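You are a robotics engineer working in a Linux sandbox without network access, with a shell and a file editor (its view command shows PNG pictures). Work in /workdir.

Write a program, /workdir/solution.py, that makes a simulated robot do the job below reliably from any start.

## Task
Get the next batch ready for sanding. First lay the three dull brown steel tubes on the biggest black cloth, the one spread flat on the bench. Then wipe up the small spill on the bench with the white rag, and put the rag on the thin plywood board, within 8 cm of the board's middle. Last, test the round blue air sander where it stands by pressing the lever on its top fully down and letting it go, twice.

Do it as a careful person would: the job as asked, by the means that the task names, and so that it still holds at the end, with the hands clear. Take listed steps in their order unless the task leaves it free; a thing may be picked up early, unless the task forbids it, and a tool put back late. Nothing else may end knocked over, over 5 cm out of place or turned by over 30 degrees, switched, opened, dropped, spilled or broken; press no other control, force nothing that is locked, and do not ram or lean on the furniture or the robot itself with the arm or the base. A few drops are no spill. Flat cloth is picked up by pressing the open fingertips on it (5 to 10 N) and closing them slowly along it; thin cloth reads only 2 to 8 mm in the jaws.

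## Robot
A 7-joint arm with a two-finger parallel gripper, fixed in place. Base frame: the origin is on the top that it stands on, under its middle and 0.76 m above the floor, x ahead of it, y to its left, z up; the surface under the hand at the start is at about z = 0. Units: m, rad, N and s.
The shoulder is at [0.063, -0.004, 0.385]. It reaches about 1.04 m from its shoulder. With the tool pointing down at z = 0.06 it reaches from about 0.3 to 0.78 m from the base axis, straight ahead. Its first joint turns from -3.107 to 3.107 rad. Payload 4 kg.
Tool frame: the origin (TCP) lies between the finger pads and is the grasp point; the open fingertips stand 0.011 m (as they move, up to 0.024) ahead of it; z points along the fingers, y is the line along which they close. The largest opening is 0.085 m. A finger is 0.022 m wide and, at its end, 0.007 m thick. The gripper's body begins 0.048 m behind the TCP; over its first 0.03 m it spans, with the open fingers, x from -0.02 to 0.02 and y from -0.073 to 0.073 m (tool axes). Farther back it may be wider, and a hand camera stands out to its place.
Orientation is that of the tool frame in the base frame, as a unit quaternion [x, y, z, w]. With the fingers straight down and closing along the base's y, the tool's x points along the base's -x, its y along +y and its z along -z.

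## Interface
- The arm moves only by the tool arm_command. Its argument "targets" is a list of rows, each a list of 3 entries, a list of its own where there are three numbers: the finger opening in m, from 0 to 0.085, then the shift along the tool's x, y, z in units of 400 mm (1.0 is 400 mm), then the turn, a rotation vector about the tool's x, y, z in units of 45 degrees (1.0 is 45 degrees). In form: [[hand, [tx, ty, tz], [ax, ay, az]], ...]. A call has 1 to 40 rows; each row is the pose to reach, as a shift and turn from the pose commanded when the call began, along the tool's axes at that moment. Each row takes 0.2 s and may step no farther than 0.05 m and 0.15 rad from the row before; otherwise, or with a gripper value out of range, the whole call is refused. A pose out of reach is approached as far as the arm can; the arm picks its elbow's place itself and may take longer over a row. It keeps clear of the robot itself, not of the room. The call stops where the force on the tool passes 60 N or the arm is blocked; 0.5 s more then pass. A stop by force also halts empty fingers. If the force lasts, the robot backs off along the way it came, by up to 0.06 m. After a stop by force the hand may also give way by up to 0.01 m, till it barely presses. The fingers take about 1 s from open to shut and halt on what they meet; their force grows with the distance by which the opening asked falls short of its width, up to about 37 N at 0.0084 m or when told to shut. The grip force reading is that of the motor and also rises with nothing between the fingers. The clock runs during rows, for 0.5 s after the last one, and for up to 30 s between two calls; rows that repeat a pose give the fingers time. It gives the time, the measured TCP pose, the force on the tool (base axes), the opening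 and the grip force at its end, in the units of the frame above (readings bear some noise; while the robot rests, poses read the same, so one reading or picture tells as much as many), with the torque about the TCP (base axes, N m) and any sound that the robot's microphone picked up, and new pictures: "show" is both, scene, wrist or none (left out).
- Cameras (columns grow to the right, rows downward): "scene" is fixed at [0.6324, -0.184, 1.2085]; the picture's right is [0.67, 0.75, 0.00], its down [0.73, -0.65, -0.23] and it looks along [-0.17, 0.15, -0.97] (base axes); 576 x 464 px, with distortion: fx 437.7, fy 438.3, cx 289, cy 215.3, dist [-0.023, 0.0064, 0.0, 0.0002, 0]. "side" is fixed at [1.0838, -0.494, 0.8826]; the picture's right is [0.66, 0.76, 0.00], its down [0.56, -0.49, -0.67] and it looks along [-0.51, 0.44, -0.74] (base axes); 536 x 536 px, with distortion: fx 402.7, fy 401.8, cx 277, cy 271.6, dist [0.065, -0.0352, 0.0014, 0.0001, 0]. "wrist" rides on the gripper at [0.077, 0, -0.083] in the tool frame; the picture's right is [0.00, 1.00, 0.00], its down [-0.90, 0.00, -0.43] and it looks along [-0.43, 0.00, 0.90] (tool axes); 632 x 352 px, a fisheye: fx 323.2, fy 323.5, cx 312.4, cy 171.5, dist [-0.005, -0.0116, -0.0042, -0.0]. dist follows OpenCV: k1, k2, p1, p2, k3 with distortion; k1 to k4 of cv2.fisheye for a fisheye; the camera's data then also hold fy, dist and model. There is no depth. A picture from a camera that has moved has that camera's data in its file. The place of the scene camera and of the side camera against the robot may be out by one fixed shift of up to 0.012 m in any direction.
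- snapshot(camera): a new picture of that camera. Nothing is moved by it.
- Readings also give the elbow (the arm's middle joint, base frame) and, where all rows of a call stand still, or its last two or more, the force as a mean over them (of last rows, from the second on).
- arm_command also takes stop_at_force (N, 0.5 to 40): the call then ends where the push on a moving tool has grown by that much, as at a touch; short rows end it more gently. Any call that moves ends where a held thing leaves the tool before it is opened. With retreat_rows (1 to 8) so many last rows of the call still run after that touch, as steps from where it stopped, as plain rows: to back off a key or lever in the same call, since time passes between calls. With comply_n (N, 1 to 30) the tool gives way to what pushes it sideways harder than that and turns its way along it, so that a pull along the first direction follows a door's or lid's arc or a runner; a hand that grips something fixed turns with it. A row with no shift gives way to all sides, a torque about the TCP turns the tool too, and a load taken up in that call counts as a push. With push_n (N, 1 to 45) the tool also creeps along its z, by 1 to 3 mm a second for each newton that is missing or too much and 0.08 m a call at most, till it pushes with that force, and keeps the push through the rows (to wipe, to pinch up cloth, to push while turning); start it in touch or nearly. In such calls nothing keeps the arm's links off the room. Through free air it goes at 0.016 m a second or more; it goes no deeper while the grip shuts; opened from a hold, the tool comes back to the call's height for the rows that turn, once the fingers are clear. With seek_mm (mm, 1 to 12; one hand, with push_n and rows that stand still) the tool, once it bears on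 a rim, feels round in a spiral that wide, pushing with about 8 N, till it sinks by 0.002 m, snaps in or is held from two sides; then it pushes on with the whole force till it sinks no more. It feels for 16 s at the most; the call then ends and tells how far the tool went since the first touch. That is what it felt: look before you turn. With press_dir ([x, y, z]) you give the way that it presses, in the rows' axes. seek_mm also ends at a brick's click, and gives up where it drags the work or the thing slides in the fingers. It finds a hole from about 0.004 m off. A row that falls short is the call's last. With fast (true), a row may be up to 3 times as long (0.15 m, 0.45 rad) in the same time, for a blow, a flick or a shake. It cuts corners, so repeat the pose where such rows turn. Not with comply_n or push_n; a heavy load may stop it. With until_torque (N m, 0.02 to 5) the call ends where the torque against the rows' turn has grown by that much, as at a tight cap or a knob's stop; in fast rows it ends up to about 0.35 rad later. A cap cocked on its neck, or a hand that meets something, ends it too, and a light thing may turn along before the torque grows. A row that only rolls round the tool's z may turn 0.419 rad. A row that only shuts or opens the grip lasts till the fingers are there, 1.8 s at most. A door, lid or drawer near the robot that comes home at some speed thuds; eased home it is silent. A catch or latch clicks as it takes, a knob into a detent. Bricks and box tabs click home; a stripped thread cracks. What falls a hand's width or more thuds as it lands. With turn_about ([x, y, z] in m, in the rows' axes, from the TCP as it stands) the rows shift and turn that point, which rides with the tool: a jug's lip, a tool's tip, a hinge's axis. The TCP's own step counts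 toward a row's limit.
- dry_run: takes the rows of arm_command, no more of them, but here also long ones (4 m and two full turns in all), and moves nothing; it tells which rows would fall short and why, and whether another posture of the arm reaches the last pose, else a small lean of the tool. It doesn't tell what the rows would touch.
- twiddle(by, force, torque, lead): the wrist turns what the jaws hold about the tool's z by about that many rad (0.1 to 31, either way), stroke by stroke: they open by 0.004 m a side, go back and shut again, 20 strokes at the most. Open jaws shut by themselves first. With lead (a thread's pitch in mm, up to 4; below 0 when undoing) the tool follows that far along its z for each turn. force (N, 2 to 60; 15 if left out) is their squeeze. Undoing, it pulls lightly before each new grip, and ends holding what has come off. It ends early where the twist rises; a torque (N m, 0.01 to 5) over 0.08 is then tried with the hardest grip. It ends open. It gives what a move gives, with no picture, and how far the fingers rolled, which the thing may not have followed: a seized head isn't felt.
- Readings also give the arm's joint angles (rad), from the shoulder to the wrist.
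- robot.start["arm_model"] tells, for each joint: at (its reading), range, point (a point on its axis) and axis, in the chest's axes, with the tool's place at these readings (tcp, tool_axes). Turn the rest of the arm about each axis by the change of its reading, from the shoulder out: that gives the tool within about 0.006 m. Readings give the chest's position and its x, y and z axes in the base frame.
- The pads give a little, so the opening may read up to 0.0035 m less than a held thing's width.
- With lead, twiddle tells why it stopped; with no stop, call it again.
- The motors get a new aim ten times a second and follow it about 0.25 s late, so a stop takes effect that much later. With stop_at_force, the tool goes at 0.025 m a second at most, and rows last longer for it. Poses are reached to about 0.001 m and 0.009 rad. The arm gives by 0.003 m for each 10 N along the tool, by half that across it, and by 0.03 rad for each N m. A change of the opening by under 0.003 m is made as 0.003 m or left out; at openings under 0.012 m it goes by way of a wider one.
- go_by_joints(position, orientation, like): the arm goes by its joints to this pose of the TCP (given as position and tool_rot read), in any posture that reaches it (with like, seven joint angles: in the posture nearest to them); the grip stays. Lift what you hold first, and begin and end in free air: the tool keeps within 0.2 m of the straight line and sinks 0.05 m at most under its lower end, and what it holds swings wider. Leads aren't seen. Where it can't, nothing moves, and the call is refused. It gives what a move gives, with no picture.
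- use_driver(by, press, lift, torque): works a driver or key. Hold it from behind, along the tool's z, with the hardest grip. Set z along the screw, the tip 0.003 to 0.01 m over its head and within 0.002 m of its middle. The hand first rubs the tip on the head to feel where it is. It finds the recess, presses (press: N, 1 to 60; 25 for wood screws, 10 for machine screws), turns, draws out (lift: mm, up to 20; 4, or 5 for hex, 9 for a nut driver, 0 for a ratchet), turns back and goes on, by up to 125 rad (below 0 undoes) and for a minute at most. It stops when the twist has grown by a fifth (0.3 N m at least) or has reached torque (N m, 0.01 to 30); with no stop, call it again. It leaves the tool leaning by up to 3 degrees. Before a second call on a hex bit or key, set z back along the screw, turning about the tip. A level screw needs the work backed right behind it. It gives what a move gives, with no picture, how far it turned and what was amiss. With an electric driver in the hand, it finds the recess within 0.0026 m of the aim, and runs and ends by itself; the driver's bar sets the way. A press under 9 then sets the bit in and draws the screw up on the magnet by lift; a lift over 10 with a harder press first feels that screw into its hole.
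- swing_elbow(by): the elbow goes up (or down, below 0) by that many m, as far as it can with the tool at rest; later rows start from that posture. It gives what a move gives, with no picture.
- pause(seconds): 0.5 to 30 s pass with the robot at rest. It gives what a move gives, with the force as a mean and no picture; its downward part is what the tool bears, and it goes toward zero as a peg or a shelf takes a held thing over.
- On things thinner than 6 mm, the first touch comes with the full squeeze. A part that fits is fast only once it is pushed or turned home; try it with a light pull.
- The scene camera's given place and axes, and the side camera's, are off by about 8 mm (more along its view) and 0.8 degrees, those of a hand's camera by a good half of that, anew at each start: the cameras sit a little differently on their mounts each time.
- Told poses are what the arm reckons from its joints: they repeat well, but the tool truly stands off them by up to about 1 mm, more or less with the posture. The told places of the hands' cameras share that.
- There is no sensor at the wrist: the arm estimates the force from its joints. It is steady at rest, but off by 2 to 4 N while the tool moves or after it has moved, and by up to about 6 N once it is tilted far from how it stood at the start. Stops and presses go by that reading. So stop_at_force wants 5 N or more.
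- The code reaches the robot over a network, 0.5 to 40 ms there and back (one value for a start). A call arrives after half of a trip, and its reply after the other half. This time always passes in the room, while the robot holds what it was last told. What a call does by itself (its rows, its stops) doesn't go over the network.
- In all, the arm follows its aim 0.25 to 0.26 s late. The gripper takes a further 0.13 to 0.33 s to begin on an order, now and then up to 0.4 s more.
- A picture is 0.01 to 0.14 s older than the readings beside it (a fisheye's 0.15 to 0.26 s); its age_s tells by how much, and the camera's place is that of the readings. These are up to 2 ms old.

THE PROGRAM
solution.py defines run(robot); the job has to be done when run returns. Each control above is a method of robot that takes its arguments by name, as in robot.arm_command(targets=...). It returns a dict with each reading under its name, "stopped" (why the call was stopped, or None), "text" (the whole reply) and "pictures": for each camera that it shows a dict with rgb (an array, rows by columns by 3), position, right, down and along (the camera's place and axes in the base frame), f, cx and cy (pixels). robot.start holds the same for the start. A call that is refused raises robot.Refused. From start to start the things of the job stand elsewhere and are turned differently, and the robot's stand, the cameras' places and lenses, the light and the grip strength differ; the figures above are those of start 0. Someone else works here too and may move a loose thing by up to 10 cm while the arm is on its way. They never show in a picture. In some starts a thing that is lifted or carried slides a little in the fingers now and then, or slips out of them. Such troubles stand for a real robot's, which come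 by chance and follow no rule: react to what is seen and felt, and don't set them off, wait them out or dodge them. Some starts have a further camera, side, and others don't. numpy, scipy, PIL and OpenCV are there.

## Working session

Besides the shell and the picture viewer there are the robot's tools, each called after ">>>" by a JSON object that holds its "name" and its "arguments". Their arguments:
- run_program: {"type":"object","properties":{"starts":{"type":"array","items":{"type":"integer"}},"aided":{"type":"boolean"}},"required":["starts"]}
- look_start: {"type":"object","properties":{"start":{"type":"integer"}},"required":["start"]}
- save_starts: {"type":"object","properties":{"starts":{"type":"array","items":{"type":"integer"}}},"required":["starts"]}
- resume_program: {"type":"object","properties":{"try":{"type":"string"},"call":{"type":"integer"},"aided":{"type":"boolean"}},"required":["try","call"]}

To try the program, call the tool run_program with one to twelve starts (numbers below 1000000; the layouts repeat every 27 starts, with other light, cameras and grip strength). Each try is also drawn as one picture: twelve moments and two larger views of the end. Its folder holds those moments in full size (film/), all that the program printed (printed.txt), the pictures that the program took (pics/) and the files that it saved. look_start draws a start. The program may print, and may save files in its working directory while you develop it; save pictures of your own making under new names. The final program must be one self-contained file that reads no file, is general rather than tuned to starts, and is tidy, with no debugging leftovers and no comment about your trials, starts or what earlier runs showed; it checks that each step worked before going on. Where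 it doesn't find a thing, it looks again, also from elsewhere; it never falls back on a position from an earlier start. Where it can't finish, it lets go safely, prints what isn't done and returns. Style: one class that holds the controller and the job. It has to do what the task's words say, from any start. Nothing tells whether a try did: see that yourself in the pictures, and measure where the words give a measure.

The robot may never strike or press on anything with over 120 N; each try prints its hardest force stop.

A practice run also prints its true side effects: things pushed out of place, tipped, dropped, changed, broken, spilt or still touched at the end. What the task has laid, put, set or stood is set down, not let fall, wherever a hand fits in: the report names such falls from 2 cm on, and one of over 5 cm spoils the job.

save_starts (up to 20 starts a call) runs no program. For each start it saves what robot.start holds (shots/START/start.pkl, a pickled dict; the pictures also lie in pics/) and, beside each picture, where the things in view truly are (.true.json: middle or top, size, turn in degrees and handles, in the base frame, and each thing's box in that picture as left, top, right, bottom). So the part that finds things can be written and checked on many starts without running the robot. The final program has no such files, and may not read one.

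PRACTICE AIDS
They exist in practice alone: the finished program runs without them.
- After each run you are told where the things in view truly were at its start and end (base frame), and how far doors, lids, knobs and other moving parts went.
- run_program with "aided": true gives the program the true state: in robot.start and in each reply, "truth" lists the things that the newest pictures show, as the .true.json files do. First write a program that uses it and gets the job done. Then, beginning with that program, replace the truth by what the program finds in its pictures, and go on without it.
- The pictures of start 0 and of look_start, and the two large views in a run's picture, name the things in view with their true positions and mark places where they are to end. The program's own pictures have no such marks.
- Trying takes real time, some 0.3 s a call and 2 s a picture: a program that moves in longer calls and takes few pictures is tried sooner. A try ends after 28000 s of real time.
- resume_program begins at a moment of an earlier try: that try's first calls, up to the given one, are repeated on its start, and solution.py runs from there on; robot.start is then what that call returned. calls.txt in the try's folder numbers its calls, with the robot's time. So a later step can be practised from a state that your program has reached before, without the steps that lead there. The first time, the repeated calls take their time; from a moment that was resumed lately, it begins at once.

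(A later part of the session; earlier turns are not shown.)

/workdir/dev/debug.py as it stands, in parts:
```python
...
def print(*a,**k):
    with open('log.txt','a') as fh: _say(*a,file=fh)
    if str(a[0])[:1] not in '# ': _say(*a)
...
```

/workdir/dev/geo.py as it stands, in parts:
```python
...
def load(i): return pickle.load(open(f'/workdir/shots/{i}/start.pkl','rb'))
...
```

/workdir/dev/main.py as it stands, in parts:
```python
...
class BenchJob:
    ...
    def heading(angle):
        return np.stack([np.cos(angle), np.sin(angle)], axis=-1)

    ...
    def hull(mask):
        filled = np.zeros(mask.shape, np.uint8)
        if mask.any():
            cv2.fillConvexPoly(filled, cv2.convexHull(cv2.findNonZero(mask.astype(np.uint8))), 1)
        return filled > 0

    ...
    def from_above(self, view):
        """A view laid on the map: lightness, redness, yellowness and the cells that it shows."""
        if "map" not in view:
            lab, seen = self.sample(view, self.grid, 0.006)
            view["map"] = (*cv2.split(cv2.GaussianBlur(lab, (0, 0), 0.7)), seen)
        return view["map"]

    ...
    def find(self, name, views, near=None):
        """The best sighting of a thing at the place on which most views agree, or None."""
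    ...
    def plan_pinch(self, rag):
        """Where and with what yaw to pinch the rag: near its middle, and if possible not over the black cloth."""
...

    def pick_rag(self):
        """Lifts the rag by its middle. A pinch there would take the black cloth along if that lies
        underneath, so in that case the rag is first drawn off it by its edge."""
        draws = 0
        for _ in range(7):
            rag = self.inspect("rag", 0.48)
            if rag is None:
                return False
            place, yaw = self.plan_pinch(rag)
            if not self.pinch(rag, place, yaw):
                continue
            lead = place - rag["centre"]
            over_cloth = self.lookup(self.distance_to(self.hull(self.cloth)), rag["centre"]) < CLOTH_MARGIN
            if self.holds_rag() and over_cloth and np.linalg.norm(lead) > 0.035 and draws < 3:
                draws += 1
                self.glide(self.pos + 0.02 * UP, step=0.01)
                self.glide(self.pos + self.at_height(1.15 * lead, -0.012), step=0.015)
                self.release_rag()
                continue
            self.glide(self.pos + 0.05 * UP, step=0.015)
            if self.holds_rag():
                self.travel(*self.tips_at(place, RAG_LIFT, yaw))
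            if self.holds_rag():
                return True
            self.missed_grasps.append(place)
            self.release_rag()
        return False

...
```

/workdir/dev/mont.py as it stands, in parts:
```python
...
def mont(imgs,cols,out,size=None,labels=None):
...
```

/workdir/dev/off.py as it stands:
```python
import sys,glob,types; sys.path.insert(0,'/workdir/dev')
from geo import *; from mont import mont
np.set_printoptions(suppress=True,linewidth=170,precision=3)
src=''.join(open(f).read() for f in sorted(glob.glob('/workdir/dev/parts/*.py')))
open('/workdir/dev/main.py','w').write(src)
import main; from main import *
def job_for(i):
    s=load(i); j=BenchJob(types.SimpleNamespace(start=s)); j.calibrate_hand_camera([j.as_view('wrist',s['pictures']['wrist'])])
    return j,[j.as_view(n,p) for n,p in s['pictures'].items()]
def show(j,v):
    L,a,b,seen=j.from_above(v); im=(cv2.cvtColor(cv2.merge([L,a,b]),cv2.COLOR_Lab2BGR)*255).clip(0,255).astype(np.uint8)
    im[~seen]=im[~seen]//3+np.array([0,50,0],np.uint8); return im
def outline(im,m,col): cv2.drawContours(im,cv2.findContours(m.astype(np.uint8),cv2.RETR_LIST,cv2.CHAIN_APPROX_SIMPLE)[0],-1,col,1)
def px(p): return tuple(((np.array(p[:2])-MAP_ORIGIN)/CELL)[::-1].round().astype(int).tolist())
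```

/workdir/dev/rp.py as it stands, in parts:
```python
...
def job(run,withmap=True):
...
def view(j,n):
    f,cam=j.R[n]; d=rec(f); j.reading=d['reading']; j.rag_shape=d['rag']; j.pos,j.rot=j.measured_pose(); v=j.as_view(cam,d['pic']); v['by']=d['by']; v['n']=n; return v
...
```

View /workdir/view/a.jpg

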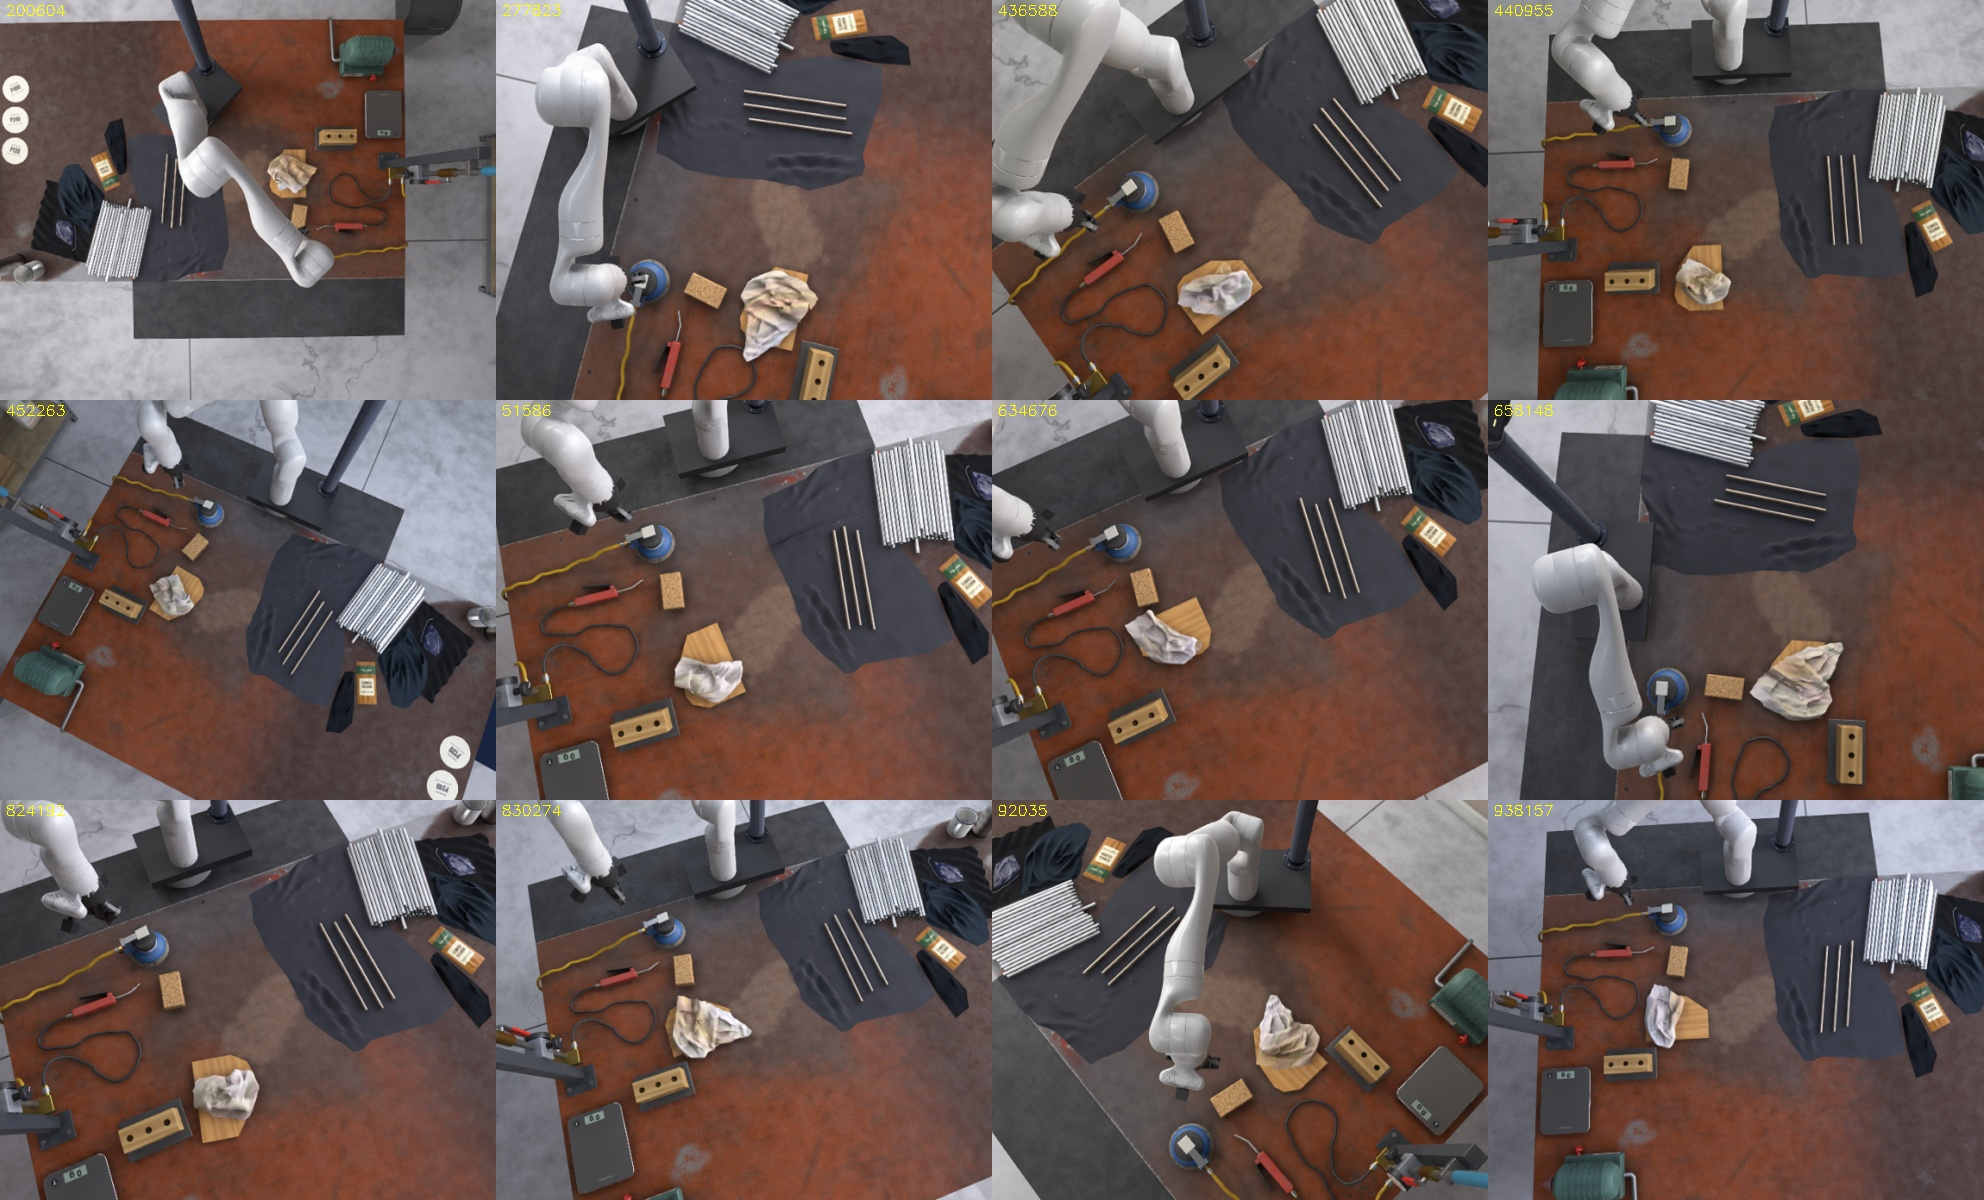

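```bash
cd /workdir/dev; cat > t17.py <<'E'
from rp import *
T=[];labs=[]
def tile(j,v,c0,extra):
    c=np.array(px(c0))[::-1]; sl=np.s_[c[0]-65:c[0]+65,c[1]-65:c[1]+65]; im=show(j,v); extra(im)
    T.append(cv2.resize(im[sl],None,fx=2.9,fy=2.9,interpolation=cv2.INTER_NEAREST))
for run in sys.argv[1:]:
    j=job(run); k=0
    for n in j.R:
        if j.R[n][1]!='wrist' or n<40: continue
        d=pickle.load(open(j.R[n][0],'rb'))
        if d['by'][1:3]==['inspect','pick_rag'] and k<2:
            k+=1; v=view(j,n); f=j.find('rag',[v],near=j.things['rag']['centre']); p,yaw=j.plan_pinch(f)
            L,a,b,seen=j.from_above(v); bench=seen&(a>4)&(b<1.4*a+2)&(b>0)
            print(run,n,round(f['area'],4),'level',np.median(L[bench]).round(),'L',np.percentile(L[f['mask']],[5,25,50]).round(),p)
            def extra(im):
                outline(im,j.hull(j.cloth),(255,0,0)); outline(im,j.cloth,(255,255,0)); outline(im,f['mask'],(0,255,0))
                for s in(-1,1): cv2.circle(im,px(p+s*0.034*j.heading(yaw+np.pi/2)),2,(0,0,255),-1)
            tile(j,v,f['centre'],extra); labs.append(f'{run[9:]}:{n}')
mont(T,5,'/workdir/view/a.jpg',labels=labs)
E
python3 t17.py 016_start92035 016_start51586 016_start830274 016_start824192 016_start938157; grep -B1 "find_smears  arr" ../runs/016_start51586/log.txt | cut -c1-80; cat t9.py; sed -n 1,3p ../runs/016_start658148/log.txt | cut -c1-400
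```

```text
016_start92035 60 0.0427 level 30.0 L [62. 76. 83.] [ 0.528 -0.248]
016_start92035 70 0.0587 level 31.0 L [47. 49. 77.] [ 0.488 -0.184]
016_start51586 74 0.0423 level 35.0 L [70. 84. 91.] [0.392 0.072]
016_start51586 84 0.0377 level 36.0 L [68. 81. 88.] [0.384 0.056]
016_start830274 60 0.042 level 24.0 L [51. 63. 70.] [0.312 0.072]
016_start830274 70 0.0408 level 25.0 L [53. 67. 73.] [0.32  0.056]
016_start824192 60 0.0425 level 37.0 L [68. 83. 91.] [0.4  0.12]
016_start824192 70 0.0406 level 30.0 L [58. 70. 77.] [0.4   0.104]
016_start938157 60 0.0422 level 33.0 L [63. 75. 82.] [0.336 0.056]
016_start938157 70 0.0397 level 31.0 L [60. 72. 79.] [0.352 0.04 ]
#103 look hand_view<look_past_rag<wipe_spill
   > find_smears  arr(9, 2)
--
#120 look hand_view<check_work<run
   > find_smears  arr(9, 2)
from rp import *
import sys
ims=[]
for a in sys.argv[1:]:
    run,ns=a.split(':'); j=job(run)
    for n in map(int,ns.split(',')):
        v=view(j,n); c=j.things['spill']['centre']; wet=j.find_smears(v,c)
        off=0.001*(np.moveaxis(np.indices((321,321)),0,-1)-160)
        lab,seen=j.sample(v,c+off,0.0); im=(cv2.cvtColor(lab,cv2.COLOR_Lab2BGR)*255*1.6).clip(0,255).astype(np.uint8); im[~seen]//=2
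        m=np.zeros(seen.shape,np.uint8)
        for p in wet: cv2.circle(m,np.round((p-c)[::-1]/0.001+160).astype(int).tolist(),5,1,-1)
        outline(im,m>0,(255,0,255))
        if len(wet):
            l,_=j.sample(v,wet[None],0.0); ring=(cv2.dilate(m,np.ones((31,31)))>0)&(m==0)&seen
            print(run,n,len(wet),np.median(l[0],0).round(1),np.median(lab[ring],0).round(1))
        cv2.putText(im,f'{run[4:]} {n} {len(wet)}',(3,14),0,0.45,(255,255,255)); ims.append(im)
mont(ims,4,'/workdir/view/a.jpg',size=(321,321))
#1 travel<survey t=2.4 p=[0.5269, -0.1318, 0.3331] F=[1.1, -1.9, 0.3] w=0.0851 q=[-0.9, 1.3, -2.1, 1.5, 1.4, 2.0, 3.1] ['out of reach, approached as far as the arm can: row 6 (row 6: joint 6, 7 at its end (1 is at the shoulder); short by 0.027 m and 0.122 rad)']
#2 change_posture<travel t=11.6 p=[0.3666, -0.3873, 0.4755] F=[0.8, 0.7, 0.7] w=0.0851 q=[-0.7, 0.3, 0.4, 1.3, -0.1, 1.4, 0.1] 
#4 look all_views<survey<map_bench
```

View /workdir/view/a.jpg

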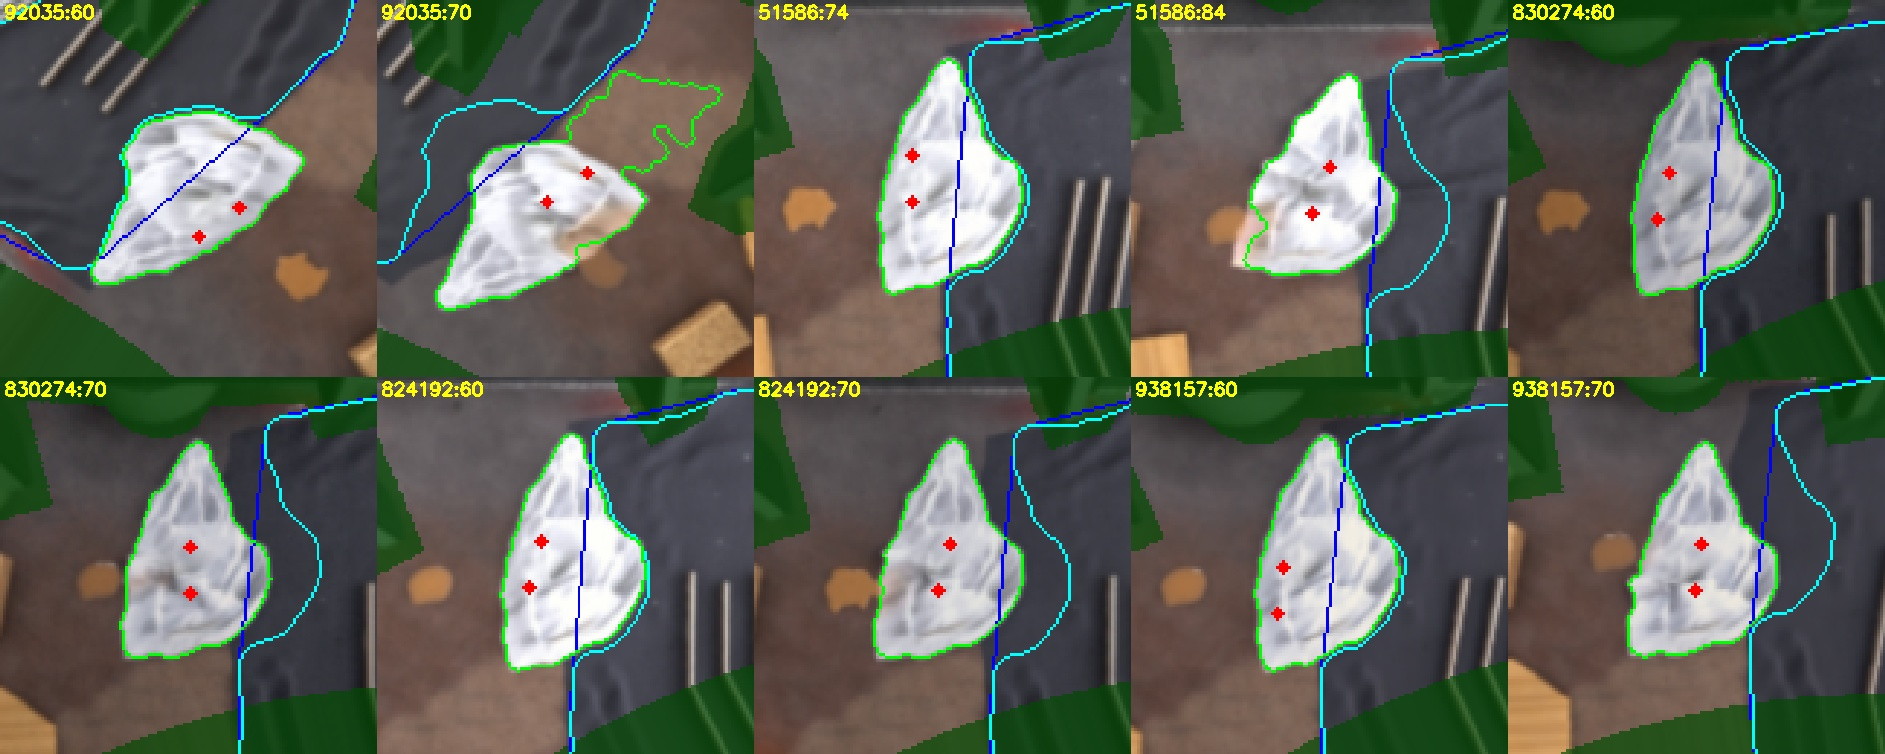

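```bash
cd /workdir/dev; python3 t9.py 016_start51586:103,120 016_start92035:$(grep "look.*check_work<run" ../runs/016_start92035/log.txt | head -1 | sed 's/#\([0-9]*\).*/\1/') 016_start830274:$(grep "look.*check_work<run" ../runs/016_start830274/log.txt | head -1 | sed 's/#\([0-9]*\).*/\1/'); for r in ../runs/01[236]_*; do echo $(basename $r | sed 's/.*start//') $(head -1 $r/log.txt | sed 's/.* q=//' | cut -c1-42 | tr -d ' '); done | paste - - - ; python3 - <<'E'
import pickle,numpy as np
for i in range(40):
    s=pickle.load(open(f'/workdir/shots/{i}/start.pkl','rb'))
    if i<27: print(i,np.round(s['position'],2),np.round(s['tool_rot'],2),np.round(s['joint angles'],1))
E
```

```text
016_start51586 120 9 [51.3  7.5 10.8] [41.1  6.7  6. ]
44 TRUTHdullsteeltube[0.877,0.284,0.	45 TRUTHdullsteeltube[0.868,0.257,0.	46 TRUTHdullsteeltube[0.168,0.254,0.
47 TRUTHdullsteeltube[0.585,0.651,0.	48 TRUTHdullsteeltube[0.161,0.263,0.	49 TRUTHdullsteeltube[0.161,0.262,0.
50 TRUTHdullsteeltube[0.906,0.261,0.	51 TRUTHdullsteeltube[0.91,0.097,0.0	52 TRUTHdullsteeltube[0.898,0.155,0.
53 TRUTHdullsteeltube[0.861,0.276,0.	54 TRUTHdullsteeltube[0.922,0.215,0.	55 TRUTHdullsteeltube[0.905,0.129,0.
49 [-0.8,0.3,0.2,1.3,-0.1,1.4,0.1]	56 [-0.6,0.3,0.5,1.3,-0.2,1.4,0.2]	57 [0.9,0.4,-0.1,1.2,0.0,1.4,-0.0]
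58 [0.5,0.4,-0.7,1.2,0.3,1.4,-0.2]	59 [-0.9,0.3,0.1,1.3,-0.0,1.4,0.0]	60 [1.1,0.3,0.2,1.2,-0.1,1.4,0.1]
61 [0.6,0.4,-0.5,1.2,0.2,1.4,-0.2]	62 [-0.6,0.3,0.5,1.3,-0.2,1.4,0.1]	63 [1.1,0.3,0.3,1.2,-0.1,1.3,0.1]
64 [1.1,0.3,0.3,1.2,-0.1,1.4,0.1]	65 [-0.6,0.3,0.4,1.3,-0.2,1.4,0.1]	66 [-0.8,0.3,0.1,1.3,-0.0,1.4,0.0]
200604 [0.6,0.4,-0.4,1.2,0.2,1.4,-0.1]	277823 [0.8,0.4,-0.2,1.2,0.1,1.4,-0.1]	436588 [1.1,0.3,0.3,1.2,-0.1,1.4,0.1]
440955 [0.8,0.4,-0.2,1.2,0.1,1.4,-0.1]	452263 [0.8,0.4,-0.2,1.2,0.1,1.3,-0.1]	51586 [1.1,0.3,0.3,1.2,-0.1,1.4,0.1]
634676 [-1.2,0.3,-0.4,1.3,0.1,1.4,-0.1]	658148 [-0.9,1.3,-2.1,1.5,1.4,2.0,3.1]['ou	824192 [-1.0,0.3,-0.1,1.3,0.0,1.4,-0.0]
830274 [0.6,0.4,-0.4,1.2,0.2,1.4,-0.1]	92035 [-0.8,0.3,0.1,1.3,-0.0,1.4,0.0]	938157 [-1.1,0.3,-0.4,1.3,0.1,1.4,-0.1]
0 [0.38 0.32 0.32] [0. 1. 0. 0.] [ 0.7  0.4 -0.1  1.6  0.1  1.1  2.3]
1 [ 0.53 -0.18  0.31] [0. 1. 0. 0.] [ 0.1  0.6  0.7  1.5 -0.4  1.2 -2.4]
2 [0.52 0.14 0.31] [0. 1. 0. 0.] [-0.2  0.6 -0.8  1.5  0.5  1.2  2.4]
3 [ 0.49 -0.23  0.32] [0. 1. 0. 0.] [-0.2  0.5  0.5  1.5 -0.3  1.2 -2.4]
4 [ 0.42 -0.34  0.31] [0. 1. 0. 0.] [-0.7  0.5  0.1  1.5 -0.   1.1 -2.3]
5 [0.35 0.23 0.32] [0. 1. 0. 0.] [ 0.4  0.3 -0.3  1.9  0.1  1.   2.4]
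6 [ 0.53 -0.06  0.25] [0. 1. 0. 0.] [ 0.4  0.7  0.8  1.7 -0.5  1.1 -2.5]
7 [0.54 0.09 0.27] [ 0.  1.  0. -0.] [-0.3  0.7 -0.9  1.6  0.6  1.1  2.4]
8 [ 0.5  -0.2   0.35] [0. 1. 0. 0.] [-0.1  0.5  0.6  1.4 -0.3  1.3 -2.5]
9 [ 0.52 -0.04  0.33] [0. 1. 0. 0.] [ 0.5  0.5  0.9  1.6 -0.4  1.2 -2.6]
10 [ 0.52 -0.1   0.29] [0. 1. 0. 0.] [ 0.4  0.6  0.9  1.6 -0.5  1.2 -2.5]
11 [ 0.58 -0.12  0.24] [0. 1. 0. 0.] [ 0.2  0.8  0.8  1.5 -0.5  1.1 -2.5]
12 [ 0.54 -0.05  0.29] [ 0.  1.  0. -0.] [ 0.4  0.6  0.8  1.6 -0.4  1.2 -2.6]
13 [ 0.44 -0.32  0.24] [ 0.  1. -0.  0.] [-0.6  0.6  0.1  1.6 -0.1  1.  -2.4]
14 [ 0.35 -0.29  0.32] [ 0.  1. -0.  0.] [-0.7  0.3  0.1  1.8 -0.   1.  -2.3]
15 [ 0.56 -0.01  0.26] [-0.  1.  0.  0.] [-0.6  0.9 -1.1  1.5  0.8  1.3  2.5]
16 [ 0.32 -0.28  0.28] [-0.  1.  0. -0.] [-0.8  0.3  0.1  1.9 -0.   0.9 -2.3]
17 [0.54 0.07 0.24] [0. 1. 0. 0.] [-0.4  0.8 -0.9  1.6  0.7  1.1  2.4]
18 [0.38 0.17 0.25] [0. 1. 0. 0.] [ 0.1  0.4 -0.6  2.   0.3  0.8  2.4]
19 [ 0.43 -0.3   0.24] [0. 1. 0. 0.] [-0.6  0.6  0.2  1.7 -0.1  0.9 -2.4]
20 [0.54 0.06 0.27] [0. 1. 0. 0.] [-0.5  0.8 -1.   1.6  0.7  1.2  2.4]
21 [ 0.41 -0.28  0.25] [ 0.  1. -0.  0.] [-0.6  0.5  0.2  1.7 -0.1  0.9 -2.4]
22 [ 0.46 -0.27  0.35] [0. 1. 0. 0.] [-0.4  0.5  0.4  1.5 -0.2  1.2 -2.4]
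23 [0.51 0.18 0.29] [0. 1. 0. 0.] [-0.1  0.6 -0.7  1.5  0.4  1.1  2.4]
24 [ 0.37 -0.4   0.31] [0. 1. 0. 0.] [-0.9  0.5  0.1  1.4 -0.   1.2 -2.2]
25 [ 0.54 -0.04  0.24] [0. 1. 0. 0.] [ 0.4  0.7  0.8  1.6 -0.6  1.1 -2.6]
26 [0.45 0.09 0.35] [ 0.  1.  0. -0.] [-0.3  0.4 -0.8  1.7  0.3  1.2  2.6]
```

View /workdir/view/a.jpg

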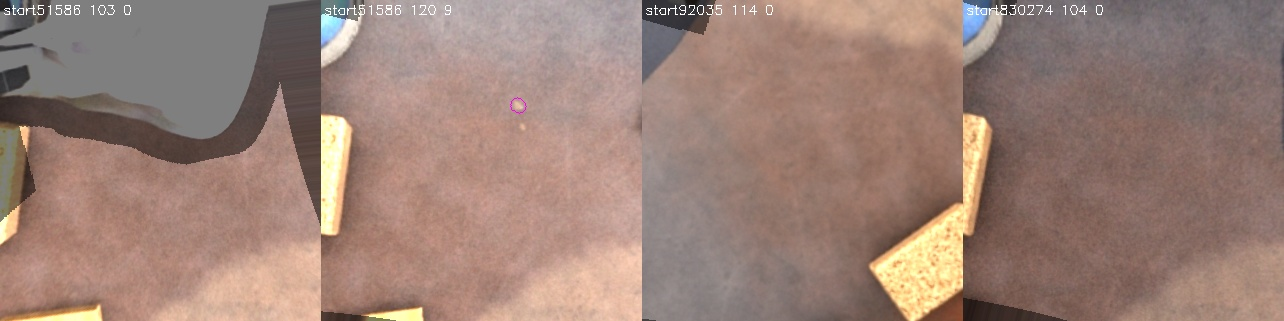

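```bash
cd /workdir; ls; ls dev dev/parts; wc -l dev/parts/*; cat dev/build.sh; cat dev/ed.py
```

```text
__pycache__
dev
pics
runs
shots
solution.py
start0
view
dev:
build.sh
core.py
debug.py
e1.py
e2.py
e3.py
ed.py
ends.py
fing.py
geo.py
lint.py
log.sh
main.py
mkinject.py
mock.py
mont.py
odd.sh
off.py
parts
rp.py
sv.py
t1.py
t10.py
t11.py
t12.py
t13.py
t14.py
t15.py
t16.py
t17.py
t2.py
t3.py
t4.py
t5.py
t6.py
t7.py
t8.py
t9.py
truecam.py
x_inject.py
x_inject_src.py
x_pinch.py
x_rake.py
x_survey.py
x_tubes.py

dev/parts:
a_head.py
b_cam.py
c_find.py
d_move.py
e_tubes.py
f_rag.py
g_sander.py
  158 dev/parts/a_head.py
  179 dev/parts/b_cam.py
  329 dev/parts/c_find.py
  209 dev/parts/d_move.py
  221 dev/parts/e_tubes.py
  235 dev/parts/f_rag.py
   77 dev/parts/g_sander.py
 1408 total
cd /workdir; cat dev/parts/*.py > dev/main.py
if [ "$1" = clean ]; then cp dev/main.py solution.py; else cat dev/main.py dev/debug.py $1 > solution.py; fi; python3 -m py_compile solution.py; wc -l solution.py; date
python3 dev/lint.py
import re,glob
def _files(): return sorted(glob.glob('/workdir/dev/parts/*.py'))
def _span(s,name):
    m=re.search(r'(    @staticmethod\n)?    def %s\('%name,s)
    if not m: return None
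    e=re.search(r'\n(    @|    def |    # -----|\ndef )',s[m.end():])
    return m.start(),(m.end()+e.start()+1 if e else len(s))
def put(name,text):
    for f in _files():
        s=open(f).read(); sp=_span(s,name)
        if sp: open(f,'w').write(s[:sp[0]]+(text.strip('\n')+'\n\n' if text.strip() else '')+s[sp[1]:]); return
    raise KeyError(name)
def rep(a,b):
    hits=[f for f in _files() if a in open(f).read()]
    assert len(hits)==1 and open(hits[0]).read().count(a)==1,(a,hits)
    s=open(hits[0]).read(); open(hits[0],'w').write(s.replace(a,b))
```

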